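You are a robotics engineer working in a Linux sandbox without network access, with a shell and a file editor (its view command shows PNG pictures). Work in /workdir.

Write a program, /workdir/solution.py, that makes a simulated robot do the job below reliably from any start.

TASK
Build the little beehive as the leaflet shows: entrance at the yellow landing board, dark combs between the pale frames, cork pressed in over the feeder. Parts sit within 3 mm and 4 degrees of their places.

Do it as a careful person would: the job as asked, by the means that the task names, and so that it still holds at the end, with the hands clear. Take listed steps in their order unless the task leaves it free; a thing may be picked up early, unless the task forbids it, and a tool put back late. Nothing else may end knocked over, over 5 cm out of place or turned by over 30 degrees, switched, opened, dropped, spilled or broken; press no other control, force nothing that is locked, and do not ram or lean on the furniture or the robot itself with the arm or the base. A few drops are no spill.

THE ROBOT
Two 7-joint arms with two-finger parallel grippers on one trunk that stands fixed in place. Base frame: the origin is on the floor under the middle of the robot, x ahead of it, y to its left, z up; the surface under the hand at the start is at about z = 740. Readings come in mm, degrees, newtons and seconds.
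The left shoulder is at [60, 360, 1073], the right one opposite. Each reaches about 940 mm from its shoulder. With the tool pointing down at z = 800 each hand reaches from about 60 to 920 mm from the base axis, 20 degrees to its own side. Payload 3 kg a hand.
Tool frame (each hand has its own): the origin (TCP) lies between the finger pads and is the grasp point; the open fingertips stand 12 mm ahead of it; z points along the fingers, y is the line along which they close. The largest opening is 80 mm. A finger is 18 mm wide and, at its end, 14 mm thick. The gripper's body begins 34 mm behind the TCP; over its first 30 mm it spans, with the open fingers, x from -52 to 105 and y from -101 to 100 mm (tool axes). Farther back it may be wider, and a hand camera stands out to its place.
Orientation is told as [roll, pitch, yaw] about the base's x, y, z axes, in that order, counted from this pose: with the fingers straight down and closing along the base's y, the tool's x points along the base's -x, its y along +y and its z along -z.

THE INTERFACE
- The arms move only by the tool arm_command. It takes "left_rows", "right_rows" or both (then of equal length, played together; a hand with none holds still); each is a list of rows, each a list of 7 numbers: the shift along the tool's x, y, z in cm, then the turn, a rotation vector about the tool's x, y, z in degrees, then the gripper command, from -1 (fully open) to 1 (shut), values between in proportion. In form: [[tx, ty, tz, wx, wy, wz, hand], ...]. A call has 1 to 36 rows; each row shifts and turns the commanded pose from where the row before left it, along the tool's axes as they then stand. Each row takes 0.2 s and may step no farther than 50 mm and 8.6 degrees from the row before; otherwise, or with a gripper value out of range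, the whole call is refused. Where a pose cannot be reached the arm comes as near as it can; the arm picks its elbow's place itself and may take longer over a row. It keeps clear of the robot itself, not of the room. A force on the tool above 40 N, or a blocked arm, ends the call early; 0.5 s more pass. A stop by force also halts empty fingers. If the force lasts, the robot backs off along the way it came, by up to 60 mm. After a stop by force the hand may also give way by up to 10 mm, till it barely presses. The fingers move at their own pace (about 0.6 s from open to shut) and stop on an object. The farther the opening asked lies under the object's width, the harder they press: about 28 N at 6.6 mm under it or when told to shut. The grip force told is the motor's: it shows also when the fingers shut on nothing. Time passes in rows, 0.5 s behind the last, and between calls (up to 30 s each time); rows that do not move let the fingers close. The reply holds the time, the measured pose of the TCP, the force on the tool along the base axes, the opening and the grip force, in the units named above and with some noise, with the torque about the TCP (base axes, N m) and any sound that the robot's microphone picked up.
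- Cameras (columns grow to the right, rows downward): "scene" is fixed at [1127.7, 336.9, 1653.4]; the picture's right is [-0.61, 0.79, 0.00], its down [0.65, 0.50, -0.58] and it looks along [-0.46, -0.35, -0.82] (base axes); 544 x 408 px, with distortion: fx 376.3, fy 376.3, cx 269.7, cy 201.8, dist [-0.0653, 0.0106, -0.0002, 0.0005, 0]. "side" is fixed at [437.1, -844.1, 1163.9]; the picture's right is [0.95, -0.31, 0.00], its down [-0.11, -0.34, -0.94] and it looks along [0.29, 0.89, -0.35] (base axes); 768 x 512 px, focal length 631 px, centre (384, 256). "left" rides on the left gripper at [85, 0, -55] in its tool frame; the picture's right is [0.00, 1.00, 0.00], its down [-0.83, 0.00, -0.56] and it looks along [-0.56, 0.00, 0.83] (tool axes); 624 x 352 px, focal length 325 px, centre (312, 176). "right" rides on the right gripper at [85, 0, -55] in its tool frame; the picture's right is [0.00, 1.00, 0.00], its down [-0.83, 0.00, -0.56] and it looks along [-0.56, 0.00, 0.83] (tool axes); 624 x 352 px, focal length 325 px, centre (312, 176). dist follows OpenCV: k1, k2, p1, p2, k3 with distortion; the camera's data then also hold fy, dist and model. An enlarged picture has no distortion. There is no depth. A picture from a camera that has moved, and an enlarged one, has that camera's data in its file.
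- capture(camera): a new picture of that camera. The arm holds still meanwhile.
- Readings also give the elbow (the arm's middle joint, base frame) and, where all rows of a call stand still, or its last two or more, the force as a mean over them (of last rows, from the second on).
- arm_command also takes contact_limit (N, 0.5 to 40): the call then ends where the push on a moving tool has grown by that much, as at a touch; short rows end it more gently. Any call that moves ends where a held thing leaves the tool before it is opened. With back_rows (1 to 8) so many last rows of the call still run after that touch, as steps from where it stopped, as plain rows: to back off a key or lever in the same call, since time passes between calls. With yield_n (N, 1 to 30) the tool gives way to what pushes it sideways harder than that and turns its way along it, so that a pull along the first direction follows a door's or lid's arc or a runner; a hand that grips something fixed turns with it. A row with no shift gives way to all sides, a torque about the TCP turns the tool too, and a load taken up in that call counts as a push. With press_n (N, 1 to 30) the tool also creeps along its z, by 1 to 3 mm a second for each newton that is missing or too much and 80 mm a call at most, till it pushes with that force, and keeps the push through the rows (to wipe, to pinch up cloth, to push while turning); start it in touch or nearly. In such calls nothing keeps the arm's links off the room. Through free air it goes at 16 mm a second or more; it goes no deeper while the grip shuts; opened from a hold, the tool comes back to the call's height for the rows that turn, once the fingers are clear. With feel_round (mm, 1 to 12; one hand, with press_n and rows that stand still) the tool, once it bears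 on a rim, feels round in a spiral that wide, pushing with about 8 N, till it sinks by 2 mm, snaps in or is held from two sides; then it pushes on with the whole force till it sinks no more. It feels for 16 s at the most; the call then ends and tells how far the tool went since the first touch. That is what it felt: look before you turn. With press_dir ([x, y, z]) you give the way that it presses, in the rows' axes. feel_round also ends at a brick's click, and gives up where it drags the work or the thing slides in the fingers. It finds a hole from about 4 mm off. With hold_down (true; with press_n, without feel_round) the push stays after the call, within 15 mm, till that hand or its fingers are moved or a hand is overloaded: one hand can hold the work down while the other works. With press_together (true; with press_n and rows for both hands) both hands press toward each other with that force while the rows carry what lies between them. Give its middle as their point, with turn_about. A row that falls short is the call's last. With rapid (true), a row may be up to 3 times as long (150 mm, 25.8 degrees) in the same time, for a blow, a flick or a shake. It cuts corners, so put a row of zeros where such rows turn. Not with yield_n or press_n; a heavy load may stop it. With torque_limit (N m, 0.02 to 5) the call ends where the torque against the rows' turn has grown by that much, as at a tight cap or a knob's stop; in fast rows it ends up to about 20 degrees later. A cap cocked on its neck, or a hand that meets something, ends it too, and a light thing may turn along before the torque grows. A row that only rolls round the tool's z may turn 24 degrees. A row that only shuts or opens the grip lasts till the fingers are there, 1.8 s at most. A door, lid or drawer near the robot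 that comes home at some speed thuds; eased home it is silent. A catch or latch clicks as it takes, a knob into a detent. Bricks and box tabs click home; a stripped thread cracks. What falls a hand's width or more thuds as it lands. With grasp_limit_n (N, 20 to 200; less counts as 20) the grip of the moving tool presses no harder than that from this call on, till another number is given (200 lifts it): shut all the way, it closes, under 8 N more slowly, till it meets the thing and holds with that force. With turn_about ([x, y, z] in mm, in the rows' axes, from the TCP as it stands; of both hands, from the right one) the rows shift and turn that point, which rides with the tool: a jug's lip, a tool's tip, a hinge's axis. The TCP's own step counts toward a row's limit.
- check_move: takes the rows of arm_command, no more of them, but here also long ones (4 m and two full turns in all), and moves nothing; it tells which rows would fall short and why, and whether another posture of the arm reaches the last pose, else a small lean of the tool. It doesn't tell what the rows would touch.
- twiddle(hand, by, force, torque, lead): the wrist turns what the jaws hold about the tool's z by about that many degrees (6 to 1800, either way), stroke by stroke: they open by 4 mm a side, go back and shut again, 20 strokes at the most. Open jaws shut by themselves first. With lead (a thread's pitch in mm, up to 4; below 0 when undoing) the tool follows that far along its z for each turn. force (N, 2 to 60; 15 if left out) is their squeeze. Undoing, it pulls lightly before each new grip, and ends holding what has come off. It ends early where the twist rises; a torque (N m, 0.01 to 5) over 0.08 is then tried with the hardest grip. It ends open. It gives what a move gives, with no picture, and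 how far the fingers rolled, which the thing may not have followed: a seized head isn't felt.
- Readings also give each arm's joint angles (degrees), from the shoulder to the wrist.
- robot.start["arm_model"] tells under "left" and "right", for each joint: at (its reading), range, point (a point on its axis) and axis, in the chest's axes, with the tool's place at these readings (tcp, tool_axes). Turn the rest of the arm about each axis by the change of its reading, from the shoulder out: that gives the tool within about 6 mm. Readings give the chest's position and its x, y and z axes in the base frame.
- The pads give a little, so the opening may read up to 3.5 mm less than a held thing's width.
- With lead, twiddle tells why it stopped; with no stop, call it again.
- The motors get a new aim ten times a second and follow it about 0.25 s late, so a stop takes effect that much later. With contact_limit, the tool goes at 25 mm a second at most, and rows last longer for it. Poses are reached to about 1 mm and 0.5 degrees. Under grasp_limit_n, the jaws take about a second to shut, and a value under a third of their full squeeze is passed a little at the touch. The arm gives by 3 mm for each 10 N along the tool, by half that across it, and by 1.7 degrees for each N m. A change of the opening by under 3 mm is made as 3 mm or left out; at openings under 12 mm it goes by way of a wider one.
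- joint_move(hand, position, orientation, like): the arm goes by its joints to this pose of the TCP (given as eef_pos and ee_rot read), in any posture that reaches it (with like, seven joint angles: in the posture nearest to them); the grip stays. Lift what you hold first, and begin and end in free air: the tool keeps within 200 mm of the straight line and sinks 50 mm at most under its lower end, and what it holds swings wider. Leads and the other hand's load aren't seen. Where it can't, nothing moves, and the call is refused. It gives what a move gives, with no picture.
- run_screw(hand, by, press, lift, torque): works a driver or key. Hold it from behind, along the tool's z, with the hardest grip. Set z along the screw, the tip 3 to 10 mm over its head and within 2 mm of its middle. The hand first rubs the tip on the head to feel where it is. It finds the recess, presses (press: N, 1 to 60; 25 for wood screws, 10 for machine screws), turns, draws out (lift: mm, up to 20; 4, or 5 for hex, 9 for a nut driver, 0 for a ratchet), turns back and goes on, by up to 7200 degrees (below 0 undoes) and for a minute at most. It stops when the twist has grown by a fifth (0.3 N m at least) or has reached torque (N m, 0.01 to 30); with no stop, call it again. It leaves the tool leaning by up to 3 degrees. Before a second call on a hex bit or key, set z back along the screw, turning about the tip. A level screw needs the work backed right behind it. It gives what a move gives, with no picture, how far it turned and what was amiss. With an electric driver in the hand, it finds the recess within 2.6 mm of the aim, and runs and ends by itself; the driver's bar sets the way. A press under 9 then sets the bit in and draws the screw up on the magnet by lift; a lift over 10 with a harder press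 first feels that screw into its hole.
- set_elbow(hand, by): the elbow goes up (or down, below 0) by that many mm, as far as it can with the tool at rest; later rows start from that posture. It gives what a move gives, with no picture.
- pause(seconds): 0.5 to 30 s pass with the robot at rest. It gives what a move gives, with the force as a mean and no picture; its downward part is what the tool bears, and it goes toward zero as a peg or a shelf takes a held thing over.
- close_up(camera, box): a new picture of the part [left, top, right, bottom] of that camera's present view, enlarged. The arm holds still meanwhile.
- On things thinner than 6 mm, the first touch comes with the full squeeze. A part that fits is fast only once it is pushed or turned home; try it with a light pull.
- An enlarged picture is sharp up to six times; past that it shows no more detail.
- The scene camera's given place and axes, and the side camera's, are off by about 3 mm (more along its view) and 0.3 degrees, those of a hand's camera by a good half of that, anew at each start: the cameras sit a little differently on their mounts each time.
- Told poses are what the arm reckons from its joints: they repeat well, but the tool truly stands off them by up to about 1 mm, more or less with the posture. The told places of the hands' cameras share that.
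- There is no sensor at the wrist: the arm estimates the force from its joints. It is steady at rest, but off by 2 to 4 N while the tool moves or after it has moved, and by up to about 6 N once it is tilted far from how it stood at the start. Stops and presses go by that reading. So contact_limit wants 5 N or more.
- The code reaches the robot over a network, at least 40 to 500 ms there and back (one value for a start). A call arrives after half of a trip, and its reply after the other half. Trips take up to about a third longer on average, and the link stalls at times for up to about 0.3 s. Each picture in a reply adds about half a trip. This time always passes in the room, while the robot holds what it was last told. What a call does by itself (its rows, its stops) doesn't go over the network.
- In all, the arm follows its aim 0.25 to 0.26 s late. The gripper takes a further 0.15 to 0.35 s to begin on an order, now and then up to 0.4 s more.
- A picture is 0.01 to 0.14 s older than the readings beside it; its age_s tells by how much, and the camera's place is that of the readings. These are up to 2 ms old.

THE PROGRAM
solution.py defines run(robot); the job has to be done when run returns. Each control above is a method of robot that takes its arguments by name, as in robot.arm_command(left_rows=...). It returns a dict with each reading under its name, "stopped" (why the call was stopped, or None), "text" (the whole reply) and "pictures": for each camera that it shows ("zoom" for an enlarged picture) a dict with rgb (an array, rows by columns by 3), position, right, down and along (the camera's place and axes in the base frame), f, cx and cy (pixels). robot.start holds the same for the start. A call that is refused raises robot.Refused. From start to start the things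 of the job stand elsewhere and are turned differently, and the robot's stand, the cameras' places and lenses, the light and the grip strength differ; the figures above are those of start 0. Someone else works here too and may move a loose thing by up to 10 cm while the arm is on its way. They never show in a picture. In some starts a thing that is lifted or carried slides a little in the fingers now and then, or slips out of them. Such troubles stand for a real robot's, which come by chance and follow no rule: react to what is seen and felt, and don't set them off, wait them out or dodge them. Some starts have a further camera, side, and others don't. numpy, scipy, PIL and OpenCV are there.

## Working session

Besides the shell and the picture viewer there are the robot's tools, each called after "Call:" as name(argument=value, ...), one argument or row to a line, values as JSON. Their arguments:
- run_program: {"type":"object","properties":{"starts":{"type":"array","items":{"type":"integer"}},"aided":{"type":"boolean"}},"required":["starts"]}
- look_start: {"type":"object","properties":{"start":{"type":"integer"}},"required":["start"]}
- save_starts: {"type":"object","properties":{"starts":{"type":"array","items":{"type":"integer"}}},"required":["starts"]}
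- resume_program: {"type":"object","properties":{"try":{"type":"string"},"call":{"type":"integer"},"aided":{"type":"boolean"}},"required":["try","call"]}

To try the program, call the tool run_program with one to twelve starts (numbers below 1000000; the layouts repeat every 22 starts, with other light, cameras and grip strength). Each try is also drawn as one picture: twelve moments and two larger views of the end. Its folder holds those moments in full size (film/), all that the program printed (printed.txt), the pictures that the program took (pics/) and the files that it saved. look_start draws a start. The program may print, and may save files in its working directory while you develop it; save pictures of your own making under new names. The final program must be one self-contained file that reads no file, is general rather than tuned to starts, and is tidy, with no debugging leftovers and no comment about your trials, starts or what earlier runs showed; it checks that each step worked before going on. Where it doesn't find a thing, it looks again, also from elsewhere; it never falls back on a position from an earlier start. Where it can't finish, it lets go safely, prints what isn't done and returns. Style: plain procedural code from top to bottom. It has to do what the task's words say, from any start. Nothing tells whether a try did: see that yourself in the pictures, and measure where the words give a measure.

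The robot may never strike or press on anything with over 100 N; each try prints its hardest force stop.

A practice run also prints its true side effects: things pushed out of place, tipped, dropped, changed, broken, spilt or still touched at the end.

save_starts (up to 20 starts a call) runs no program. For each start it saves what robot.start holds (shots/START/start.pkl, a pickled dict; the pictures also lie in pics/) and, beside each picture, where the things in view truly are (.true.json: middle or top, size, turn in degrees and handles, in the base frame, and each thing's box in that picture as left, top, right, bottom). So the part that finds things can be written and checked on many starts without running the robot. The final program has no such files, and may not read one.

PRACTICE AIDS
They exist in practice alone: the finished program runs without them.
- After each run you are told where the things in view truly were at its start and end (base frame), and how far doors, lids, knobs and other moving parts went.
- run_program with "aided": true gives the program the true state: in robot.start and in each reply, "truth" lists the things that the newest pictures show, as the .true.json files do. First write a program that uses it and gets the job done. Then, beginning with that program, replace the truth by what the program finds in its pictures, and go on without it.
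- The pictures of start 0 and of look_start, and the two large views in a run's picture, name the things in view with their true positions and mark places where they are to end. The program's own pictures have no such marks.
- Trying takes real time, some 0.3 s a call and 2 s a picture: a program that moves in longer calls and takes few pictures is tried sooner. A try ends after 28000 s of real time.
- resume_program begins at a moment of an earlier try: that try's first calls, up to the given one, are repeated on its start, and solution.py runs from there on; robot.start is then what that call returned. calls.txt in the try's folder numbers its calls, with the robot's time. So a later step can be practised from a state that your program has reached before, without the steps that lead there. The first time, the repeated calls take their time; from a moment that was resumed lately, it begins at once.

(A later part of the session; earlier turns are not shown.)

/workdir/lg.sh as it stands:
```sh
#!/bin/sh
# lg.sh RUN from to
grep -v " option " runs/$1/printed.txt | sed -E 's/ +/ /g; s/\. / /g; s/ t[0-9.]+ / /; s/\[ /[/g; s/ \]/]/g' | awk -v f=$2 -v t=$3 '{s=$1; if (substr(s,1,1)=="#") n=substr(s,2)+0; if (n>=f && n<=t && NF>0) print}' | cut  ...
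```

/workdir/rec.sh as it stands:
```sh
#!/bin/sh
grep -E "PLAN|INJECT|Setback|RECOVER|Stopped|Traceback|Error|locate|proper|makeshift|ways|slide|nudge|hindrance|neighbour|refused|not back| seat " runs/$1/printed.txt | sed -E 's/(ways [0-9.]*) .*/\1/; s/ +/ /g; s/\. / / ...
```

```bash
cd /workdir && ls runs | tail -20; sh rec.sh 036_start1023 | head -150
```

```text
028_start66
029_start66
030_start66
031_start66
032_start68
032_start69
032_start70
032_start71
033_start1019
033_start1020
033_start1021
033_start1022
034_start1021
035_start1020
036_start1023
036_start1024
036_start1025
036_start1026
036_start1027
036_start1028
PLAN {'long wall 2': 24, 'pale frame 2': 25, 'roof': 18}
#65 INJECT long wall 2
Setback: the long wall 2 slipped out of the fingers
#67 RECOVER long wall 2
#75 neighbour cork [ 626.9 254.4 740 -0 -0 -167.7] 0.84 False
#75 locate long wall 2 [791.9 202.2 764 -88.2 7.8 -23.1] 0.78 
#75 proper inf [ 0 3.5 -20 180 0 180 ] [0 0 0 0 0 0.] 16.00 0.00
#75 makeshift 300
#75 ways 884.73
#75 hindrance vent wall
#75 nudges inf
#103 neighbour long wall 1 [870.4 266.3 854.5 5.5 -0.1 78.1] 0.81 True
#103 locate long wall 2 [792.8 202.5 764 -88.5 8.4 -23.6] 0.76 
#109 locate long wall 2 [792.7 202.5 764.5 -88.1 8.4 -23.5] 0.89 
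#109 proper inf [ 0 3.5 -20 180 0 180 ] [0 0 0 0 0 0.] 16.00 0.00
#109 makeshift 300
#109 ways 663.70
#109 hindrance entrance wall
#109 nudges inf
#137 locate long wall 2 [796.6 200.7 761.9 -89.7 6.7 -24.7] 0.79 
#137 proper inf [ 0 3.5 -20 180 0 180 ] [0 0 0 0 0 0.] 16.00 0.00
#137 makeshift 300
#137 ways 598.79
#137 hindrance cork
#163 locate long wall 2 [796.9 200.7 761.9 -90 7.1 -24.8] 0.79 
#163 proper inf [ 0 3.5 -20 180 0 180 ] [0 0 0 0 0 0.] 16.00 0.00
#163 makeshift 300
#163 ways 584.31
#163 hindrance None
#163 slide 80 [ 777.2 185 785 -180 0 -135 ] [ 706.2 177.8 785 -180 0 -106.3]
#178 locate long wall 2 [ 759.1 208.7 749.7 -102.8 -0 -12.2] 0.88 
#178 proper inf [ 0 3.5 -20 180 0 180 ] [0 0 0 0 0 0.] 16.00 0.00
#178 makeshift 300
#178 ways 285.21
#178 hindrance None
#178 slide 80 [751 171.1 776.9 180 0 67.5] [687.6 187.4 776.9 180 0 67.5]
#193 locate long wall 2 [ 699.6 225.7 750.2 -101.5 -0.1 -11.7] 0.88 
#193 proper inf [ 0 3.5 -20 180 0 180 ] [0 0 0 0 0 0.] 16.00 0.00
#193 makeshift 300
#193 ways 185.44
#193 hindrance None
#193 slide 80 [691.8 187.7 776.4 180 0 67.5] [625.3 200 776.4 180 0 66.5]
#208 locate long wall 2 [ 636 235.9 749.5 -102 0.2 -10.3] 0.84 
#208 proper inf [ 0 3.5 -20 180 0 180 ] [0 0 0 0 0 0.] 16.00 0.00
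#208 makeshift 232.58 [-75 0 -91 0 67.5 0 ] [0 0 0 0 0 0.] 8.00 35.00 [691.5 376.5 903.5 180 22.5 180 ]
#236 locate long wall 2 [731.7 471.5 771.7 -74.4 0 -79.2] 0.87 
#236 proper inf [ 0 3.5 -20 180 0 180 ] [0 0 0 0 0 0.] 16.00 0.00
#236 makeshift 300
#236 ways 717.79
#236 hindrance None
#236 slide 80 [ 684.7 463.4 778.7 -180 -20 -157.5] [656.8 415.7 778.7 180 -20 177.6]
#251 locate long wall 2 [ 706.1 408.7 771.8 -74.3 -0.3 -102 ] 0.80 
#251 proper inf [ 0 3.5 -20 180 0 180 ] [0 0 0 0 0 0.] 16.00 0.00
#251 makeshift 300
#251 ways 403.16
#251 hindrance cover
#276 locate long wall 2 [705.6 418.5 752.5 -89.6 0.6 -97 ] 0.84 
#276 proper inf [ 0 3.5 -20 180 0 180 ] [0 0 0 0 0 0.] 16.00 0.00
#276 makeshift 300
#276 ways 1001.97
#276 hindrance None
#276 slide 30 [685.8 383.6 771.7 180 -38 157.5] [633 378.8 771.7 180 -38 179.6]
#291 locate long wall 2 [ 672.4 411.4 752.7 -88.8 0.5 -102.7] 0.79 
#291 proper inf [ 0 3.5 -20 180 0 180 ] [0 0 0 0 0 0.] 16.00 0.00
#291 makeshift 300
#291 ways 396.99
#291 hindrance None
#291 slide 30 [649.5 379.4 771.7 180 -38 157.5] [641.8 364.7 771.7 180 -38 175.3]
#306 locate long wall 2 [ 670.5 403.8 752.5 -89 0.5 -100.8] 0.81 
#306 proper inf [ 0 3.5 -20 180 0 180 ] [0 0 0 0 0 0.] 16.00 0.00
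#306 makeshift 300
#306 ways 305.95
#306 hindrance None
#306 slide 80 [649.2 373.7 771.5 180 -38 180 ] [ 636.8 354.4 771.5 -180 -38 -154.9]
#321 locate long wall 2 [655.2 395.2 754.4 -88.3 -0.1 -96 ] 0.75 
#327 locate long wall 2 [655.8 394.8 754.1 -85.2 -0.1 -96.1] 0.85 
#327 proper inf [ 0 3.5 -20 180 0 180 ] [0 0 0 0 0 0.] 16.00 0.00
#327 makeshift 300
#327 ways 236.51
#327 hindrance None
#327 slide 80 [636.7 362.4 772.2 180 -38 180 ] [ 632.3 340.8 772.2 180 -38 -150.8]
#342 locate long wall 2 [634.6 380.3 755.1 -84.7 0.1 -68 ] 0.78 
#342 proper inf [ 0 3.5 -20 180 0 180 ] [0 0 0 0 0 0.] 16.00 0.00
#342 makeshift 262.39 [-78.7 0 -92.5 0 67.5 0 ] [ 0 0 0 -22 0 -22.] 25.33 77.78 [597 236.4 907.2 180 22.5 60 ]
#371 locate long wall 2 [642.8 225 813 -90.7 -52.9 -42.4] 0.83 
#371 proper inf [ 0 3.5 -20 180 0 180 ] [0 0 0 0 0 0.] 16.00 0.00
#371 makeshift 109.35 [ 74 3.5 -20 180 0 180 ] [ 0 0 0 -10 0 0.] 19.00 25.00 [804 380 825 180 0 180.]
Setback: the fingers missed the long wall 2
#390 locate long wall 2 [641.9 222.1 812.8 -90.6 -53 -36.4] 0.84 
#390 proper inf [ 0 3.5 -20 180 0 180 ] [0 0 0 0 0 0.] 16.00 0.00
#390 makeshift 138.31 [ 74 3.5 -20 180 -75 180 ] [ 0 0 0 -10 0 0.] 19.00 25.00 [ 580 96 825 -180 -75 90.]
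Setback: the fingers missed the long wall 2
#407 locate long wall 2 [646.8 217.4 813 -90.5 -53.2 -38.6] 0.85 
#407 proper inf [ 0 3.5 -20 180 0 180 ] [0 0 0 0 0 0.] 16.00 0.00
#407 makeshift 154.31 [ 78.7 0 -53.5 -180 67.5 0 ] [0 0 0 0 0 0.] 16.00 0.00 [ 633.5 638.7 791.5 -180 67.5 90 ]
Setback: the left arm would fall short
#419 locate long wall 2 [646.9 217.4 813.3 -90.4 -53.2 -38.6] 0.85 
#419 proper inf [ 0 3.5 -20 180 0 180 ] [0 0 0 0 0 0.] 16.00 0.00
#419 makeshift 117.19 [ 74 3.5 -20 180 0 0 ] [ 0 0 0 10 0 0.] 19.00 25.00 [681 380 825 180 0 180.]
Setback: the fingers missed the long wall 2
#438 locate long wall 2 [646.3 214.9 812.9 -90.4 -53 -32.7] 0.87 
#438 proper inf [ 0 3.5 -20 180 0 180 ] [0 0 0 0 0 0.] 16.00 0.00
#438 makeshift 181.38 [ 75 0 -55 0 -67.5 0 ] [0 0 0 0 0 0.] 16.00 0.00 [682.5 376.5 903.5 180 -22.5 180 ]
#466 locate long wall 2 [732.6 376.5 828.4 137.1 89.9 137.1] 0.76 
#472 locate long wall 2 [ 732.3 376.5 828.4 -150.6 89.9 -150.8] 0.76 
#472 proper inf [ 0 3.5 -20 180 0 180 ] [0 0 0 0 0 0.] 16.00 0.00
#472 makeshift 104.79 [-74 3.5 -20 180 60 180 ] [0 0 0 0 0 0.] 16.00 0.00 [655 604 825 180 60 90.]
Stopped: the long wall 2 could not be got back
```

```bash
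cd /workdir && ls runs/036_start1023 runs/036_start1023/film; sh lg.sh 036_start1023 75 140 | head -90
```

```text
runs/036_start1023:
calls.txt
film
film.png
pics
printed.txt
replies.pkl
snaps.pkl
solution.py

runs/036_start1023/film:
00_0s.png
01_69s.png
02_112s.png
03_170s.png
04_255s.png
05_382s.png
06_492s.png
07_685s.png
08_943s.png
09_1167s.png
10_1366s.png
11_1576s.png
#75 hive left [668.3 8.7 740.2 -0 -0 -100.3] 0.85
#75 neighbour cork [626.9 254.4 740 -0 -0 -167.7] 0.84 False
#75 locate long wall 2 [791.9 202.2 764 -88.2 7.8 -23.1] 0.78 
#75 proper inf [0 3.5 -20 180 0 180] [0 0 0 0 0 0.] 16.00 0.00
#75 makeshift 300
#75 ways 884.73 [-217.66 -4.3 85.56] [-32.97 -2.11 0.37] [10.9 9.7 9.7 9.7 9.7 9.5 9.5 9.4 8.4 8.5 8.3 7.1 7.1 8 6.9 2.8 3.9 7.2 5.9 5.9 3.7 4.7 2.2 0]
#75 hindrance vent wall
#75 nudges inf
 #76 l n25 [745 279.7 980.3 0.4 0 -101.9] err [0.3 -0.2 -0.3 0.2 -0 0.1] F [-1.7 1.5 0.8] w 24.8 
#77 confirm vent wall [748.2 283.9 855 -0 0 78.4] 0.36 [744.9 279.4 855 0 0 78.2]
#77 find vent wall [759.5 294.6 855 -2 0 78.5] 0.96
 #78 l n4 [759.9 294.8 980.1 2 0.2 -101.4] err [0.2 -0.3 -0.1 0 0.2 -0.1] F [-1 1.7 1.4] w 24.8 
#79 confirm vent wall [759.9 295.7 855 -0 -0 78.3] 0.72 [759.5 294.6 855 0 0 78.5]
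 #80 l n7 [759.6 295.3 887.4 0.4 0.1 -101.9] err [-0.5 -0.2 -0.4 -0.4 0.1 0.2] F [-1.8 0.4 0.2] w 24.8 
#81 confirm vent wall [757.7 284.2 855 -0.1 -0 78.3] 0.65 [759.9 295.7 855 0 0 78.3]
 #82 l n9 [758.1 284.5 837.5 0 -0.1 -101.9] err [0.4 0.4 -0.5 0 -0.1 0.2] F [-0.6 1.6 1] w 24.8 
 #83 l n1 [758.1 284.5 837.9 0 -0.1 -101.9] err [0.4 0.4 -0.9 0 -0.1 0.2] F [-0.6 0.7 1] w 8.9 
 #84 l n4 [757.5 284.4 865.4 0 -0.1 -101.9] err [0.2 -0.2 -0.4 0 -0.1 0.2] F [-0.8 1.1 0] w 8.9 
 #85 l n7 [757.4 284 980.2 0 -0.1 -101.9] err [-0.2 -0.2 -0.2 0 -0.1 0.2] F [0 2.9 -0.7] w 8.9 
 #86 l n6 [757.2 284.1 1090.6 0 -0.1 -101.9] err [-0.1 -0.4 -0.6 0 -0.1 0.1] F [-0.8 0.4 -2.7] w 8.9 
 #87 l n0 [605.2 529.4 1090 -0.2 0 -89.9] err [-0.6 0.2 0 0.2 -0 -0.1] F [-0.9 0.2 0.3] w 8.9 
#87 joints [-17.3 3.3 0.1 111.5 0 65.3 -107.1] [-14.24 3.18 -3.14 111.74 0.19 65.09 -107.45]
#88 reach every row is in reach
 #89 l n5 [604.9 530.1 1009.6 -0.1 0 -89.8] err [0.1 -0.1 0.4 0.1 -0 -0.2] F [-0.4 1.1 1.9] w 8.9 
 #90 l n12 [605 530.5 866.7 -0.1 0 -89.8] err [0.5 0 0.3 0.1 -0 -0.2] F [1.1 1.5 0.6] w 8.9 
 #91 l n7 [605.2 530.1 832.1 -0.1 0 -89.8] err [0.1 0.2 0.9 0.1 -0 -0.2] F [0.8 1.4 1] w 8.9 
 #92 l n12 [605.3 530.2 827.8 -0.1 0 -89.8] err [0.2 0.3 -10.8 0.1 -0 -0.2] F [0.2 0.4 1.6] w 8.9 stopped in row 6 (left hand): the force on the tool changed by as much as was
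 #93 l n3 [605.3 530.3 827.8 -0.1 0 -89.8] err [0.1 0 0.3 -0 0 0] F [0.2 0.3 1.4] w 8.9 
 #94 l n1 [605.3 530.3 827.8 -0.1 0 -89.8] err [0.1 0 0.3 -0 0 0] F [0.2 0.4 1.7] w 25.1 
 #95 l n3 [605.4 530.2 858.3 -0.2 0 -89.8] err [-0 0 -0.2 0.1 -0 -0] F [-1.8 0.2 -0.4] w 25.1 
 #96 l n3 [605.3 529.9 882.4 -0.1 0 -89.8] err [-0.3 -0.1 0.7 -0 0 0] F [-0.5 0.2 -0.4] w 25.1 
 #97 l n9 [604.9 530.1 979.3 -0.1 0 -89.8] err [-0.1 -0.5 0.7 -0 0 0] F [-1.5 2.4 -0.1] w 25.1 
 #98 l n15 [795.3 235.7 1084.7 0.3 -3.1 -130] err [-1.6 -0.7 -0.4 -0.3 -0.1 -0] F [1.1 0.7 0.6] w 79.7 
 #100 l n18 [745 173.7 1098.6 0.2 11 -50.2] err [0.5 -1.5 0.7 -0.2 -0 0.2] F [-0.7 1.9 1.4] w 79.7 
 #102 l n20 [654.6 74.2 1067.1 0 -11.1 34.9] err [0.6 1 0.3 0 -0.1 0.1] F [-2.9 2 1] w 79.7 
#103 hive left [668.3 8.9 739.9 -0 0 -100.3] 0.81
#103 neighbour long wall 1 [870.4 266.3 854.5 5.5 -0.1 78.1] 0.81 True
#103 locate long wall 2 [792.8 202.5 764 -88.5 8.4 -23.6] 0.76 
 #104 l n10 [734.5 112.1 1094.5 0.2 5.1 49.7] err [0.5 0.7 0.6 -0.2 0.1 0.3] F [-1.6 1.5 -0.3] w 79.7 
 #106 l n19 [631.7 234.4 1057.1 -0 -15 -30] err [0.4 -0.8 -0.2 -0 0 0] F [-1.6 1.3 0.7] w 79.7 
 #108 l n17 [802.9 288.1 1066.6 -0.1 -11.1 -110] err [-0.1 -0.3 0.9 0.1 -0.1 0] F [-0.9 1.4 0.9] w 79.7 
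#109 locate long wall 2 [792.7 202.5 764.5 -88.1 8.4 -23.5] 0.89 
#109 proper inf [0 3.5 -20 180 0 180] [0 0 0 0 0 0.] 16.00 0.00
#109 makeshift 300
#109 ways 663.70 [-218.07 -19.75 113.79] [-109.03 -9.87 56.89] [5.3 4.1 4.1 3 4.1 7.3 7.3 5.3 4.2 3.1 4.4 5.4 4.2 4.2 3 4.1 4.1 3 3 3 0.6 0.6 2.6 2.6]
#109 hindrance entrance wall
#109 nudges inf
 #110 l n10 [694.1 289.7 980.1 0.8 -0.1 -101.9] err [-0.3 -0.2 -0.1 -0.1 -0.1 0.2] F [-0.1 2.2 1.3] w 25.1 
#111 confirm entrance wall [693.6 288.3 855 -0.1 -0 76.6] 0.11 [694.1 290 855 0 0 78.3]
#111 find entrance wall [715.5 286.3 855 0.2 -0 78] 0.69
 #112 l n4 [715.1 285.9 979.9 -0.3 -0.1 -101.9] err [-0.5 -0.3 0.1 0.1 -0.1 -0.1] F [-0.8 3.7 0.6] w 25.1 
#113 confirm entrance wall [715.7 286.6 855 0 -0 78] 0.73 [715.5 286.3 855 0 0 78]
 #114 l n7 [715.5 286.6 886.6 -0.2 -0.1 -101.9] err [-0 -0.2 0.4 0.2 -0.1 -0.1] F [-0.5 2.6 2.5] w 25.1 
#115 confirm entrance wall [715.6 286.4 855 -0 0 77.9] 0.59 [715.7 286.6 855 0 0 78]
 #116 l n8 [715.4 286.6 837.1 -0.3 -0.1 -101.9] err [0.2 -0.3 -0.1 0.3 -0.1 -0.2] F [-0.4 2.8 1.8] w 25.1 
 #117 l n1 [715.4 286.5 837.3 -0 0.3 -101.9] err [0.1 -0.2 -0.3 0 0.3 -0.2] F [0 2 2.1] w 8.9 
 #118 l n4 [715.2 286.5 865.2 -0 0.3 -101.9] err [0 -0.4 -0.2 0 0.3 -0.2] F [-0.3 1.2 0.6] w 8.9 
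 #119 l n7 [715.3 286.6 979.7 -0.1 0.3 -101.9] err [0.2 -0.4 0.3 0.1 0.3 -0.2] F [-0.5 2.8 0.2] w 8.9 
 #120 l n6 [715.5 286.4 1090.1 -0.1 0.3 -101.9] err [-0 -0 -0.1 0.1 0.2 -0.2] F [0 0.9 -0.8] w 8.9 
 #121 l n0 [579.5 380.6 1088.8 -0.1 -0.1 -60] err [0.8 -0.1 1.2 0.1 -0.1 0] F [-0.1 0.1 0.3] w 8.9 
#121 joints [-2.8 -5.5 0.5 122.2 0.2 63.3 -62.4] [-1.6 -5.45 -0.58 122.08 -0.06 63.37 -62.15]
#122 reach every row is in reach
 #123 l n5 [580.2 379.7 1009.3 -0.1 0.1 -60] err [-0.4 0 0.7 0.1 0.1 -0] F [-1.4 2.6 0.7] w 8.9 
 #124 l n12 [580.3 379.9 866.6 -0.1 0.1 -60] err [-0.2 0.2 0.4 0.1 0.1 -0] F [-0.2 0.8 1.2] w 8.9 
 #125 l n7 [580.2 380 832.7 -0.1 0.1 -60] err [-0.1 0.2 0.3 0.1 0.1 -0] F [-0.1 0.9 1.5] w 8.9 
 #126 l n12 [580.6 380.1 827.4 -0.1 0.2 -60] err [-0.2 0.6 -10.4 0.1 0.2 -0] F [-1.8 1.1 1.5] w 8.9 stopped in row 7 (left hand): the force on the tool changed by as much as w
 #127 l n3 [580.6 380.1 827.4 -0.1 0.1 -60] err [-0 0 0.3 -0 -0.1 0] F [-1.8 1.2 1.8] w 8.9 
 #128 l n1 [580.2 380.3 827.4 -0.1 0.1 -60] err [0.4 -0.2 0.3 -0 -0.1 0] F [-0.2 1.7 1.5] w 25.1 
 #129 l n3 [580.2 380.3 857.1 -0.1 0.1 -60] err [0.5 -0.3 0.6 -0 -0.1 0] F [0.6 1.6 -0.1] w 25.1 
 #130 l n3 [579.9 380.2 882.2 -0.1 0.1 -60] err [0.6 -0.7 0.5 -0 -0.1 0] F [0.2 0.6 -0.1] w 25.1 
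 #131 l n9 [579.4 380.2 979.8 -0.1 0.1 -60] err [0.9 -1.1 0.2 -0 -0.1 0] F [-0.8 -0.6 -0.5] w 25.1 
 #132 l n16 [795.9 237.6 1084.8 0 -2.8 -129.9] err [-0.4 -1.5 -0.5 -0 0.2 -0.1] F [0.1 2.3 -0.2] w 79.9 
 #134 l n18 [746.1 174.6 1100.1 -0.1 10.5 -50.2] err [0.7 -0.6 -0.8 0.1 -0.5 0.2] F [-0.6 1.4 1.2] w 79.9 
 #136 l n20 [655.2 74.6 1067.9 -0.1 -11.1 35] err [0.4 0.8 -0.5 0.1 -0.1 0] F [-1.5 3.8 1.4] w 79.9 
#137 hive left [668.2 8.5 740.1 -0 -0 -100.3] 0.81
#137 locate long wall 2 [796.6 200.7 761.9 -89.7 6.7 -24.7] 0.79 
#137 proper inf [0 3.5 -20 180 0 180] [0 0 0 0 0 0.] 16.00 0.00
#137 makeshift 300
#137 ways 598.79 [-221.25 -18.25 114.73] [-110.62 -9.12 57.37] [5.3 4.1 4.1 3 1.9 6.3 6.4 7.5 4.3 2.1 3.4 4.5 3.2 3.2 3.1 3.1 3.1 2 2 2 0.6 0.6 2.6 2.6]
#137 hindrance cork
 #138 l n18 [626.6 255.2 979.7 0 -0.1 -47.6] err [0.8 0.3 0.3 -0 -0.1 -0.1] F [0.5 1 2.2] w 45.9 
#139 confirm cork [627.2 254.4 740 0 0 -168.1] 0.85 [626.9 254.4 740 0 0 -167.7]
 #140 l n9 [627.6 254.4 816.1 -0.1 0 -48] err [-0.3 0.3 -0.1 0.1 -0 -0.1] F [-0.9 1.8 0.4] w 45.9 
```

View /workdir/runs/036_start1023/film.png

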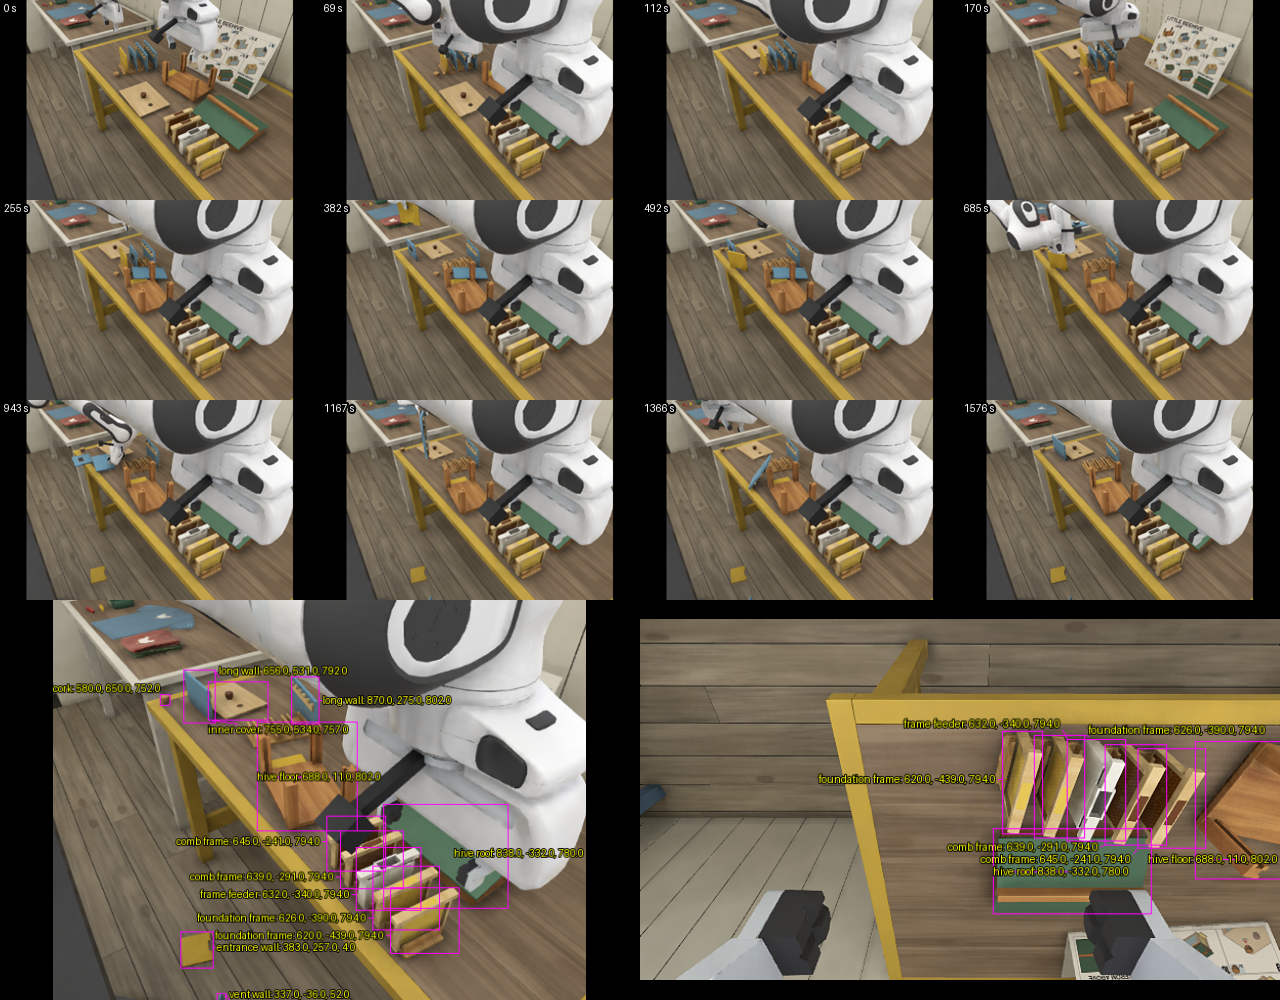

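```bash
cd /workdir && sh rec.sh 036_start1024 | grep -v -E "proper inf|makeshift 300|hindrance None" | cut -c1-150 | head -130
```

```text
PLAN {'entrance wall': 18, 'comb 2': 20, 'roof': 13}
#119 INJECT entrance wall
Setback: the entrance wall slipped out of the fingers
#121 RECOVER entrance wall
#131 neighbour vent wall [705.8 280 854.9 -0.8 0 93.4] 0.77 False
#131 neighbour cork [594.6 198.7 740 0 0 25.4] 0.94 False
#131 locate entrance wall [ 744 289 1101.7 30.7 67.5 26 ] 0.15 
#137 neighbour vent wall [705.6 280 854.9 -0.4 0 93.3] 0.74 False
#137 neighbour cork [594.8 198.9 740 0 0 24.4] 0.91 False
#137 locate entrance wall [ 679.2 132.3 1017 -1.2 -0.9 154 ] 0.27 
#143 locate entrance wall [ 677.1 134.5 1018.9 -0.3 0.2 158 ] 0.31 
#150 neighbour feeder [ 619.6 -254.9 839.1 -0.2 -0 -4.5] 0.79 False
#150 neighbour comb 1 [ 623.3 -205.1 839.1 -0.1 -0 175.3] 0.84 False
#150 neighbour comb 2 [ 627.2 -155.3 839 0.1 0 175.6] 0.80 False
#150 neighbour pale frame 2 [ 615.6 -304.9 839.1 0.3 0 175.5] 0.79 False
#150 locate entrance wall [ 680 135 1018.9 -0.5 0.2 155.9] 0.00 
#156 neighbour roof [ 830.8 -288.3 739.7 0 -0 95.6] 0.91 False
#156 locate entrance wall [ 680.7 134.3 1016.3 -0.4 -0.3 155.1] 0.15 
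#163 neighbour cover [761 540.9 740 0 0 -90 ] 0.87 False
#163 locate entrance wall [ 679.1 134.3 1018 -0.1 0.2 156.1] 0.00 
#169 neighbour cover [760.7 540.7 740 0 0 -89.9] 0.97 False
#169 locate entrance wall [ 886.3 578 1080.4 141.6 -71.5 -50.2] 0.94 
#175 locate entrance wall [ 937.7 704.2 625.1 -177.1 22.8 -176.6] 0.35 
#182 neighbour pale frame 1 [ 611.9 -354.9 838.7 -0.9 -0 -4.4] 0.79 False
#182 locate entrance wall [ 886.3 578 1080.4 141.6 -71.5 -50.2] 0.00 
#188 locate entrance wall [ 851.2 -642.2 1063 -84.4 14.2 89.6] 0.77 
#188 proper 111.22 [ 0 0 -18 180 0 -0.] [ 0 0 0 -22 0 0.] 22.60 55.00
Setback: the fingers missed the entrance wall
#210 neighbour cover [760.8 540.8 740.1 0 0 -90 ] 0.95 False
#210 locate entrance wall [ 886.2 578.9 1082.8 141.6 -71.6 -50.2] 0.32 
#216 neighbour cover [760.7 540.7 740.2 0 0 -89.9] 0.96 False
#216 locate entrance wall [ 889.1 576 1085.5 136.9 -69.3 -45.8] 0.86 
#222 locate entrance wall [946.3 704.9 624.5 176.8 -30.2 1 ] 0.40 
#228 neighbour cover [760.8 540.8 740.2 0 0 -90 ] 0.84 False
#228 locate entrance wall [ 889.1 576 1085.5 136.9 -69.3 -45.8] 0.00 
#234 locate entrance wall [ 920.3 68.2 1038.2 -80.6 66.1 97.4] 0.75 
#240 neighbour vent wall [705.7 279.8 854.9 -0 0 93.2] 0.72 False
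#240 neighbour cork [594.7 198.6 740 0 -0 23.4] 0.98 False
#240 locate entrance wall [ 689 308.5 1110 40.9 2.8 15.7] 0.47 
#247 neighbour roof [ 830.9 -288.2 739.6 0 -0 95.6] 0.92 False
#247 locate entrance wall [ 889.1 576 1085.5 136.9 -69.3 -45.8] 0.00 
#253 neighbour feeder [ 619.6 -255.1 839.2 0.2 -0 -4.4] 0.80 False
#253 neighbour comb 1 [ 623.4 -205.1 839.2 -0.1 -0 175.4] 0.84 False
#253 neighbour comb 2 [ 627.4 -155.4 839 0.1 0 175.6] 0.79 False
#253 neighbour pale frame 2 [ 615.7 -305 839.1 0.4 0 175.4] 0.77 False
#253 locate entrance wall [ 889.1 576 1085.5 136.9 -69.3 -45.8] 0.00 
#259 locate entrance wall [ 851.9 -641.8 1065 -75.5 14.6 90.1] 0.79 
#265 neighbour pale frame 1 [ 612 -354.8 838.8 -0.6 -0 -4.5] 0.79 False
#265 locate entrance wall [ 889.1 576 1085.5 136.9 -69.3 -45.8] 0.00 
#265 proper 140.55 [ 0 0 -18 180 0 180.] [ 0 0 0 22 0 22.] 25.33 77.78
Setback: the fingers missed the entrance wall
#285 neighbour cover [760.7 540.8 740.2 0 -0 -90 ] 0.96 False
#285 locate entrance wall [ 908.6 640.7 1072.2 164.7 9.9 169.6] 0.50 
#291 locate entrance wall [ 908.6 640.7 1072.2 164.7 9.9 169.6] 0.00 
#297 neighbour cover [760.8 540.8 740.2 0 0 -89.9] 0.97 False
#297 locate entrance wall [ 888.3 575.9 1084.7 137.2 -69.1 -45.9] 0.86 
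#303 locate entrance wall [ 934.8 706.2 620.8 -178.3 15.9 179.7] 0.43 
#309 neighbour cover [760.7 540.7 740.2 0 0 -90 ] 0.87 False
#309 locate entrance wall [ 683.3 575.8 1153.6 -106.4 42 169.1] 1.00 
#315 locate entrance wall [ 683.3 575.8 1153.6 -106.4 42 169.1] 0.00 
#321 locate entrance wall [ 683.3 575.8 1153.6 -106.4 42 169.1] 0.00 
#327 neighbour vent wall [705.8 279.6 854.9 0.2 0 93 ] 0.73 False
#327 neighbour cork [594.9 198.6 739.9 0 -0 23.8] 0.86 False
#327 locate entrance wall [ 683.3 575.8 1153.6 -106.4 42 169.1] 0.00 
#334 neighbour roof [ 830.8 -288.2 739.5 0 -0 95.6] 0.91 False
#334 locate entrance wall [ 916.8 -338.1 1049.3 -123.9 42.7 98.3] 0.42 
#340 neighbour feeder [ 619.4 -255.1 839.2 0.2 -0 -4.3] 0.78 False
#340 neighbour comb 1 [ 623.2 -205.2 839.2 -0.1 -0 175.4] 0.86 False
#340 neighbour comb 2 [ 627.2 -155.4 839 -0 0 175.6] 0.81 False
#340 neighbour pale frame 2 [ 615.6 -305 839.2 0.5 0 175.4] 0.77 False
#340 locate entrance wall [ 683.3 575.8 1153.6 -106.4 42 169.1] 0.00 
#346 locate entrance wall [ 969.8 -412.2 1032.3 20.8 58.8 -170.9] 0.61 
#354 neighbour pale frame 1 [ 611.7 -354.9 838.8 -0.6 -0 -4.4] 0.83 False
#354 locate entrance wall [ 771.6 -597.7 1065.2 -145.7 -23.9 5.1] 0.50 
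#354 proper 75.31 [ 0 0 -18 180 0 180.] [ 0 0 0 -10 0 0.] 19.00 25.00
Setback: the fingers missed the entrance wall
#374 neighbour cover [760.8 540.7 740.2 0 0 -90 ] 0.88 False
#374 locate entrance wall [ 682.9 576.8 1153.9 -106.4 42 169.5] 0.62 
#380 locate entrance wall [ 682.9 576.8 1153.9 -106.4 42 169.5] 0.00 
#386 neighbour cover [761 540.9 740.2 0 0 -90.1] 0.87 False
#386 locate entrance wall [ 683.1 575.9 1153.9 -106.9 41.8 168.5] 0.92 
#392 locate entrance wall [ 846.3 707.1 624.4 -178.6 24.9 -178.9] 0.37 
#398 neighbour cover [760.7 540.8 740.3 0 0 -90 ] 0.97 False
#398 locate entrance wall [ 873.9 687.5 1077.4 -76.3 -41.5 31.8] 0.50 
#404 neighbour vent wall [705.8 280 854.8 0.2 0 93.3] 0.72 False
#404 neighbour cork [595 198.4 739.9 0 -0 23.5] 0.89 False
#404 locate entrance wall [ 685.4 332.8 1092.2 16.3 49.2 3.8] 0.33 
#410 locate entrance wall [ 944.3 63.5 1029.2 63 -47.7 -65 ] 0.83 
#417 neighbour feeder [ 619.7 -255.1 839.3 0.2 -0 -4.3] 0.80 False
#417 neighbour comb 1 [ 623.5 -205.2 839.2 -0.1 -0 175.3] 0.84 False
#417 neighbour comb 2 [ 627.5 -155.5 838.9 -0 0 175.6] 0.81 False
#417 neighbour pale frame 2 [ 615.8 -305 839.2 0.3 0 175.5] 0.81 False
#417 locate entrance wall [ 683.1 575.9 1153.9 -106.9 41.8 168.5] 0.00 
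#423 neighbour roof [ 830.9 -288.3 739.5 -0 -0 95.5] 0.92 False
#423 locate entrance wall [ 925.5 -281.6 1072 91.8 56.5 -169.2] 0.67 
#429 neighbour pale frame 1 [ 611.9 -355.1 838.9 -0.3 -0 -4.4] 0.83 False
#429 locate entrance wall [ 620 -625.3 1116.3 -98 7.6 43.6] 0.57 
#435 locate entrance wall [ 861.3 -625.6 1132.3 -15.6 13.6 89.4] 0.83 
#435 proper 88.37 [ 0 0 -18 180 0 -0.] [ 0 0 0 10 0 0.] 19.00 25.00
Setback: the fingers missed the entrance wall
#455 neighbour cover [760.8 540.8 740.2 0 0 -90 ] 0.87 False
#455 locate entrance wall [ 682.8 576.3 1153.9 -106.9 41.8 168.7] 0.57 
#461 locate entrance wall [ 682.8 576.3 1153.9 -106.9 41.8 168.7] 0.00 
#467 neighbour cover [760.9 540.8 740.2 0 0 -90 ] 0.87 False
#467 locate entrance wall [ 682.7 576.7 1153.7 -106.3 41.9 169.1] 1.00 
#473 locate entrance wall [ 682.7 576.7 1153.7 -106.3 41.9 169.1] 0.00 
#479 neighbour cover [760.8 540.7 740.2 0 0 -90 ] 0.97 False
#479 locate entrance wall [ 897.5 661.6 1100.6 -49 -65.2 -15.9] 0.83 
#485 neighbour vent wall [705.7 279.7 854.8 0.3 0 93.3] 0.73 False
#485 neighbour cork [594.5 198.5 739.9 -0 -0 22.9] 0.93 False
#485 locate entrance wall [ 621.5 363.2 1049.4 163.4 -49.5 178.2] 0.30 
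#491 locate entrance wall [1043.5 74.8 1036.8 33.3 36.2 22.8] 0.68 
#498 neighbour feeder [ 619.4 -255.1 839.3 0.2 -0 -4.3] 0.79 False
#498 neighbour comb 1 [ 623.5 -205.2 839.1 0.1 -0 175.5] 0.85 False
#498 neighbour comb 2 [ 627.5 -155.4 838.9 0.1 0 175.7] 0.83 False
#498 neighbour pale frame 2 [ 615.7 -304.8 839.2 0.4 0 175.5] 0.79 False
#498 locate entrance wall [ 682.7 576.7 1153.7 -106.3 41.9 169.1] 0.00 
#506 neighbour roof [ 830.8 -288.3 739.4 -0 -0 95.6] 0.92 False
#506 locate entrance wall [ 909.3 -295.1 1080.7 24.7 71.4 156.9] 0.33 
#512 neighbour pale frame 1 [ 611.7 -355 838.8 -0 -0 -4.3] 0.83 False
#512 locate entrance wall [ 682.7 576.7 1153.7 -106.3 41.9 169.1] 0.00 
#518 locate entrance wall [ 904.8 -593 1094.3 -56.9 -55.8 -49.7] 0.33 
#518 proper 208.91 [ 30 0 -18 180 0 180.] [ 0 0 0 -10 0 0.] 19.00 25.00
Setback: the fingers missed the entrance wall
#538 neighbour cover [760.6 540.8 740.2 0 0 -90 ] 0.87 False
#538 locate entrance wall [ 682.1 576.9 1153.5 -106.4 41.8 168.8] 0.67 
#544 locate entrance wall [ 846.6 708.6 634.5 176.7 21.6 -179.2] 0.34 
#550 neighbour cover [760.8 540.7 740.3 0 0 -90 ] 0.86 False
#550 locate entrance wall [ 681.1 576 1152.7 -114.7 59.6 158.2] 0.86 
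#556 locate entrance wall [ 681.3 575.1 1151.9 -114.6 60 158.5] 0.00 
```

View /workdir/runs/036_start1024/film.png

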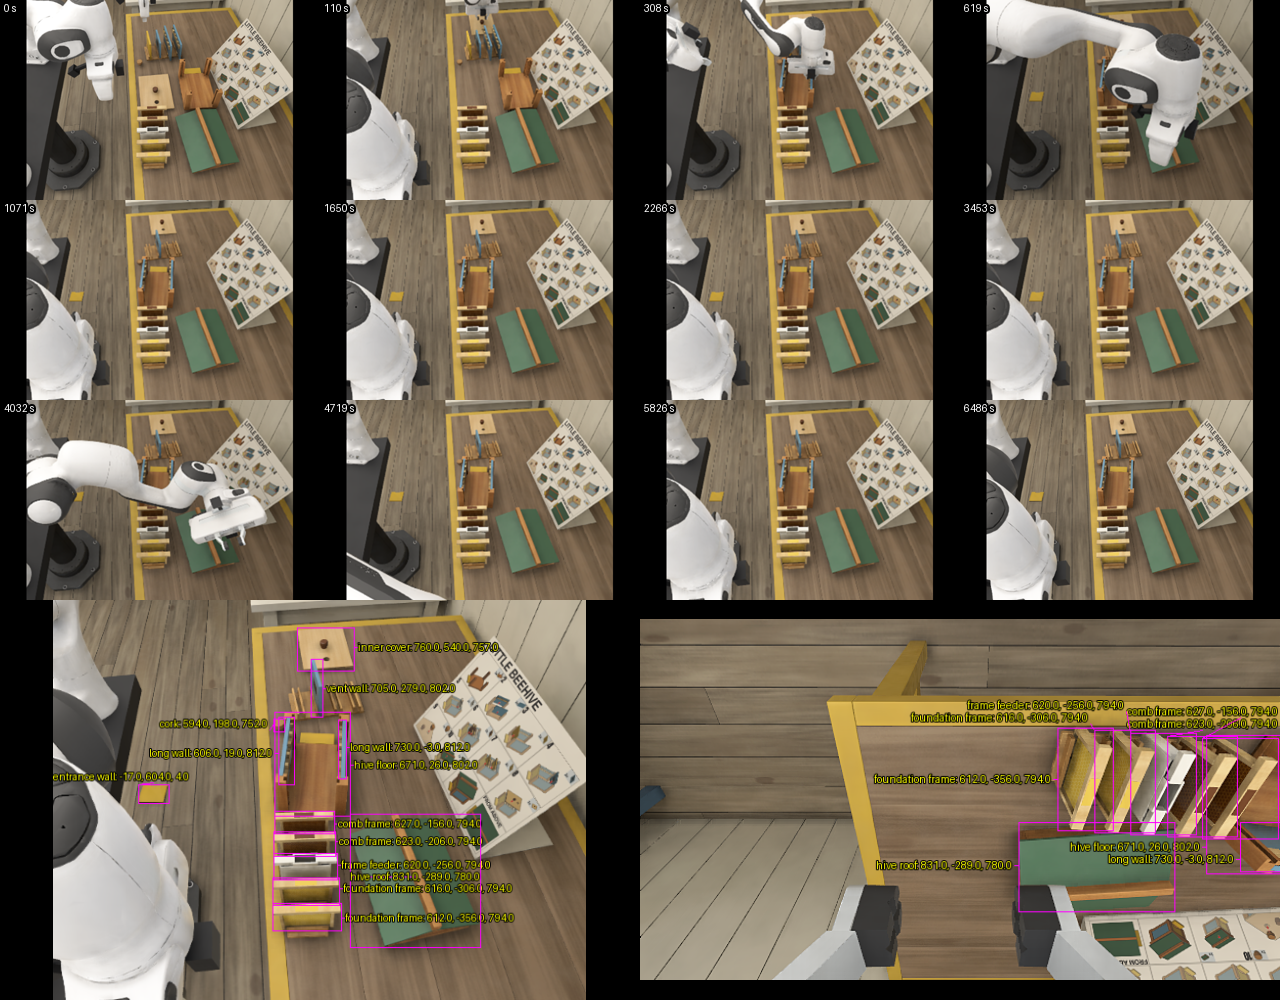

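```bash
cd /workdir && for r in 1025 1026; do echo == $r; sh rec.sh 036_start$r | grep -v -E "proper inf|makeshift 300|hindrance None|neighbour.*False" | cut -c1-150 | head -70; done
```

```text
== 1025
PLAN {'long wall 1': 11, 'comb 2': 20, 'roof': 24}
#93 INJECT long wall 1
Setback: the long wall 1 slipped out of the fingers
#95 RECOVER long wall 1
#103 locate long wall 1 [818 306.2 855.2 -6.1 -0.1 96.8] 0.72 
#109 locate long wall 1 [818 305.9 854.5 -6.1 0.1 96.8] 0.82 
#109 proper 23.65 [ 0 3.5 -14 180 0 -0 ] [0 0 0 0 0 0.] 16.00 0.00
#257 INJECT comb 2
Setback: the comb 2 slipped out of the fingers
#259 RECOVER comb 2
#267 locate comb 2 [672 41.6 856.6 -1.3 0.5 170.1] 0.75 
#273 locate comb 2 [672.3 41.7 856.7 -0 -0.1 170.2] 0.84 
#394 INJECT roof
Setback: the roof slipped out of the fingers
#396 RECOVER roof
Setback: the right arm did not get where it was sent
Setback: the right arm did not get where it was sent
Setback: the right arm did not get where it was sent
Setback: the right arm did not get where it was sent
Setback: the right arm did not get where it was sent
Setback: the right arm did not get where it was sent
Setback: the right arm did not get where it was sent
Setback: the right arm did not get where it was sent
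Setback: the right arm did not get where it was sent
Setback: the right arm did not get where it was sent
Setback: the right arm did not get where it was sent
Setback: the right arm did not get where it was sent
Setback: the right arm did not get where it was sent
Setback: the right arm did not get where it was sent
Setback: the right arm did not get where it was sent
Setback: the right arm did not get where it was sent
Setback: the right arm did not get where it was sent
Setback: the right arm did not get where it was sent
Setback: the right arm did not get where it was sent
Setback: the right arm did not get where it was sent
Stopped: the roof could not be got back
== 1026
PLAN {'vent wall': 19, 'pale frame 1': 19, 'cover': 21}
#26 INJECT cover
Setback: the cover slipped out of the fingers
#28 RECOVER cover
#35 locate cover [ 715.4 278 873.1 -180 -0.1 -95.7] 0.91 
#35 hindrance vent wall
#35 nudges 45.50
#35 nudge [ 779.9 397.6 865.4 -177 1.4 -109.8] [-0.47 -0.88 0 ]
#50 neighbour vent wall [733.9 281.1 852 0.7 -3.8 -93.9] 0.84 True
#50 locate cover [ 677.6 249.4 855.2 5.9 1.4 -106.7] 0.89 
#50 proper 2.60 [ 0 0 25.5 180 0 -90 ] [0 0 0 0 0 0.] 16.00 0.00
#170 RECOVER vent wall
#180 locate vent wall [725.7 275.6 855.4 0.2 -0.1 -92.1] 0.78 
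#186 locate vent wall [725.6 275.7 855.1 0.1 -0.1 -92.2] 0.87 
#186 proper 1.69 [ 0 0 -18 180 0 180.] [0 0 0 0 0 0.] 16.00 0.00
#197 INJECT vent wall
Setback: the vent wall slipped out of the fingers
#199 RECOVER vent wall
#207 locate vent wall [699.5 178.8 859.6 -16.3 -13.3 105 ] 0.78 
#213 locate vent wall [699.6 178.8 860.4 -16.8 -13.1 105.1] 0.89 
#213 proper 62.82 [ 0 0 -18 180 0 -0.] [ 0 0 0 22 0 0.] 22.60 55.00
Setback: the hive has moved
#338 INJECT pale frame 1
Setback: the pale frame 1 slipped out of the fingers
#340 RECOVER pale frame 1
#348 locate pale frame 1 [ 622.8 38.1 877.8 75.4 -1.6 -176.1] 0.80 
#348 proper 126.99 [ 15 0 3 180 0 180.] [ 0 0 0 36 0 0.] 26.80 90.00
Setback: the fingers missed the pale frame 1
#365 locate pale frame 1 [ 624.4 31.5 870.3 87.2 3.6 -173.4] 0.78 
#365 ways 617.76
#365 slide 80 [ 629.2 -13.1 888.1 -180 0 -135 ] [ 571.8 -48.7 888.1 -180 0 -124.1]
#380 locate pale frame 1 [ 620.8 20.2 864.8 90 0 -179.4] 0.77 
#386 locate pale frame 1 [ 620.9 20.2 864.8 89.6 -0.1 -179.4] 0.73 
#386 ways 626.48
#386 slide 80 [ 621.3 -24.3 884.8 -180 0 -157.5] [ 561.5 -55.6 884.8 -180 0 -143.7]
#401 locate pale frame 1 [ 567.5 -2.6 865 89.8 -0.3 -169.3] 0.81 
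#401 ways 345.43
#401 slide 80 [575.8 -46.3 884.9 180 0 157.5] [553 -60 884.9 180 0 157.5]
#416 locate pale frame 1 [ 556.1 -11.8 865.4 89.8 -0.2 -169.8] 0.82 
#416 ways 196.78
#416 slide 80 [564 -55.6 885.2 180 0 157.5] [553 -60.1 885.2 180 0 157.5]
#431 locate pale frame 1 [ 557.6 -12.3 865.4 89.8 -0.3 -170 ] 0.80 
#431 ways 202.76
#431 slide 80 [565.4 -56.1 885.2 180 0 157.5] [553 -60.1 885.2 180 0 157.5]
#446 locate pale frame 1 [ 557.4 -12.4 865.1 89.9 -0.1 -169.8] 0.80 
#446 ways 200.99
#446 slide 80 [565.2 -56.2 885 180 0 157.5] [553 -60 885 180 0 157.5]
#461 locate pale frame 1 [ 557 -12.6 865.2 89.8 -0.2 -169.8] 0.83 
#461 ways 200.22
#461 slide 80 [564.9 -56.4 885.1 180 0 157.5] [553 -60 885.1 180 0 157.5]
#476 locate pale frame 1 [ 556.5 -12.6 865.2 89.8 -0.3 -169.8] 0.80 
#476 ways 197.04
#476 slide 80 [564.5 -56.4 885 180 0 157.5] [553.1 -60 885 180 0 157.5]
#491 locate pale frame 1 [ 556.3 -12.8 865.4 89.8 -0.3 -169.8] 0.83 
#491 ways 194.80
#491 slide 80 [564.2 -56.6 885.2 180 0 157.5] [553 -60.1 885.2 180 0 157.5]
#506 locate pale frame 1 [ 557.8 -13.5 865.2 89.7 -0.3 -169.2] 0.81 
#506 ways 201.59
#506 slide 80 [566.2 -57.2 885.1 180 0 157.5] [553 -60.1 885.1 180 0 157.5]
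#521 locate pale frame 1 [ 556.5 -14.5 865.1 89.8 -0.2 -169.9] 0.79 
#521 ways 188.84
#521 slide 80 [564.3 -58.3 884.9 180 0 157.5] [553 -60 884.9 180 0 157.5]
#536 locate pale frame 1 [ 556.2 -14.2 865.2 89.7 -0.2 -169.9] 0.82 
#536 ways 188.78
#536 slide 80 [564.1 -58 885.1 180 0 157.5] [553 -60.1 885.1 180 0 157.5]
#551 locate pale frame 1 [ 558.2 -15.1 865.4 89.8 -0.2 -168.8] 0.81 
#551 ways 209.16
#551 slide 80 [566.9 -58.8 885.3 180 0 157.5] [553 -60 885.3 180 0 157.5]
#566 locate pale frame 1 [ 556.9 -15.7 865.1 89.8 -0.3 -169.9] 0.80 
#566 ways 191.34
```

```bash
cd /workdir && for r in 1027 1028; do echo == $r; sh rec.sh 036_start$r | grep -v -E "proper inf|makeshift 300|hindrance None|neighbour.*False" | cut -c1-150 | head -48; done
```

```text
== 1027
PLAN {'long wall 1': 14, 'feeder': 13, 'cover': 12}
#25 INJECT cover
Setback: the cover slipped out of the fingers
#27 RECOVER cover
#34 locate cover [644.2 50.6 740 0.2 -0.1 -85.9] 0.92 
#34 proper 0.68 [ 0 0 25.5 180 0 -90 ] [0 0 0 0 0 0.] 16.00 0.00
#111 INJECT long wall 1
Setback: the long wall 1 slipped out of the fingers
#113 RECOVER long wall 1
#121 neighbour vent wall [753.7 274.4 853.6 -6.5 -0.2 105.5] 0.78 True
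#121 locate long wall 1 [788.2 197.6 850.4 -12.5 -5.3 101.3] 0.80 
#121 proper 27.32 [ 0 3.5 -14 180 0 -0 ] [0 0 0 0 0 0.] 16.00 0.00
#181 RECOVER vent wall
#191 locate vent wall [754.4 273.8 854.2 -5.3 0.3 105 ] 0.84 
#191 proper 4.01 [ 0 0 -18 180 0 -0.] [0 0 0 0 0 0.] 16.00 0.00
#228 INJECT feeder
Setback: the feeder slipped out of the fingers
#230 RECOVER feeder
#238 locate feeder [ 685.6 -283.6 928.1 -0.2 -0.2 -1.8] 0.81 
#238 proper 0.84 [ 0 0 3 180 0 180.] [0 0 0 0 0 0.] 16.00 0.00
== 1028
PLAN {'entrance wall': 18, 'comb 1': 18, 'cork': 17}
#119 INJECT entrance wall
Setback: the entrance wall slipped out of the fingers
#121 RECOVER entrance wall
#131 locate entrance wall [644 130.9 772.4 74.7 -2.1 -17.4] 0.92 
#131 ways 122.20
#131 hindrance cork
#139 INJECT cork
Setback: the cork slipped out of the fingers
#148 locate entrance wall [644.4 130.9 772.9 74.8 -1.7 -17.2] 0.88 
#148 ways 145.03
#148 hindrance vent wall
#148 nudges inf
#174 locate entrance wall [644.4 131 772.9 74.9 -2 -17.2] 0.89 
#174 ways 145.87
#174 slide 80 [670.4 211.8 772.6 180 20 67.5] [628 236.2 772.6 180 20 46.4]
#189 locate entrance wall [596.6 137.4 756.9 89.3 -12.3 -17.3] 0.78 
#189 ways 81.59
#189 slide 30 [655.9 209.2 785.9 180 20 45 ] [628.6 207.5 785.9 180 20 19.2]
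#204 locate entrance wall [555.2 156.6 744.5 89.5 -0.2 -34.5] 0.88 
#204 makeshift 155.55 [-49 0 -6.1 180 -30 0 ] [ 0 0 0 -22 0 0.] 22.60 55.00 [ 604.5 482.4 838.9 -180 -30 -120 ]
#232 locate entrance wall [ 579.5 439.4 845 0.1 -0.1 -119.8] 0.90 
#232 proper 2.14 [ 0 0 -18 180 0 180.] [0 0 0 0 0 0.] 16.00 0.00
#261 RECOVER vent wall
#269 locate vent wall [603.3 620.3 845.4 -0.4 -0 90.3] 0.83 
#269 proper 1.74 [ 0 0 -18 180 0 -0.] [0 0 0 0 0 0.] 16.00 0.00
#333 INJECT comb 1
Setback: the comb 1 slipped out of the fingers
#335 RECOVER comb 1
#343 locate comb 1 [658.5 -9.5 867.2 -13.6 -1.3 174.8] 0.65 
#349 locate comb 1 [658.4 -9.7 867 -0.1 0.1 -5.4] 0.92 
#349 proper 1.65 [ 0 0 3 180 0 180.] [0 0 0 0 0 0.] 16.00 0.00
#484 RECOVER cork
#492 locate cork [ 672.8 257.2 781.6 162.3 -3.1 -147.9] 0.50 
#498 locate cork [ 710.8 336.4 833.4 -177.1 -15.2 105.9] 0.47 
#504 locate cork [659.9 259.6 756.6 58.8 -37 114.2] 0.65 
#510 locate cork [666.9 300.5 763.8 28.2 7.8 88.5] 0.41 
#518 locate cork [ 713.9 275.1 785.7 -126.4 -33.3 107.8] 0.44 
#524 locate cork [713.3 351.9 833.9 167.4 1.7 -35 ] 0.47 
#531 locate cork [ 628.9 -235.1 783.4 -119.8 -5.2 -2 ] 0.51 
#538 locate cork [769.5 371.2 823.1 171.8 -26.5 179.5] 0.47 
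#547 locate cork [ 674.6 -225 789.3 -149.4 -15.1 175.9] 0.44 
#555 locate cork [ 622.3 -367.9 776.1 -134.2 7 167 ] 0.51 
#561 locate cork [ 675 -418 839 -131.3 -17.3 107.9] 0.46 
#561 makeshift 133.63 [ 4.9 4.9 22 180 60 45 ] [ 0 0 0 -22 0 0.] 22.60 55.00 [ 628.2 656.7 762 -180 60 105 ]
Setback: the fingers missed the cork
#579 locate cork [ 664.3 365.3 746.7 -29.8 -11.7 -157.3] 0.60 
#585 locate cork [658.2 363.7 742.9 8.2 -36.5 161.3] 0.55 
```

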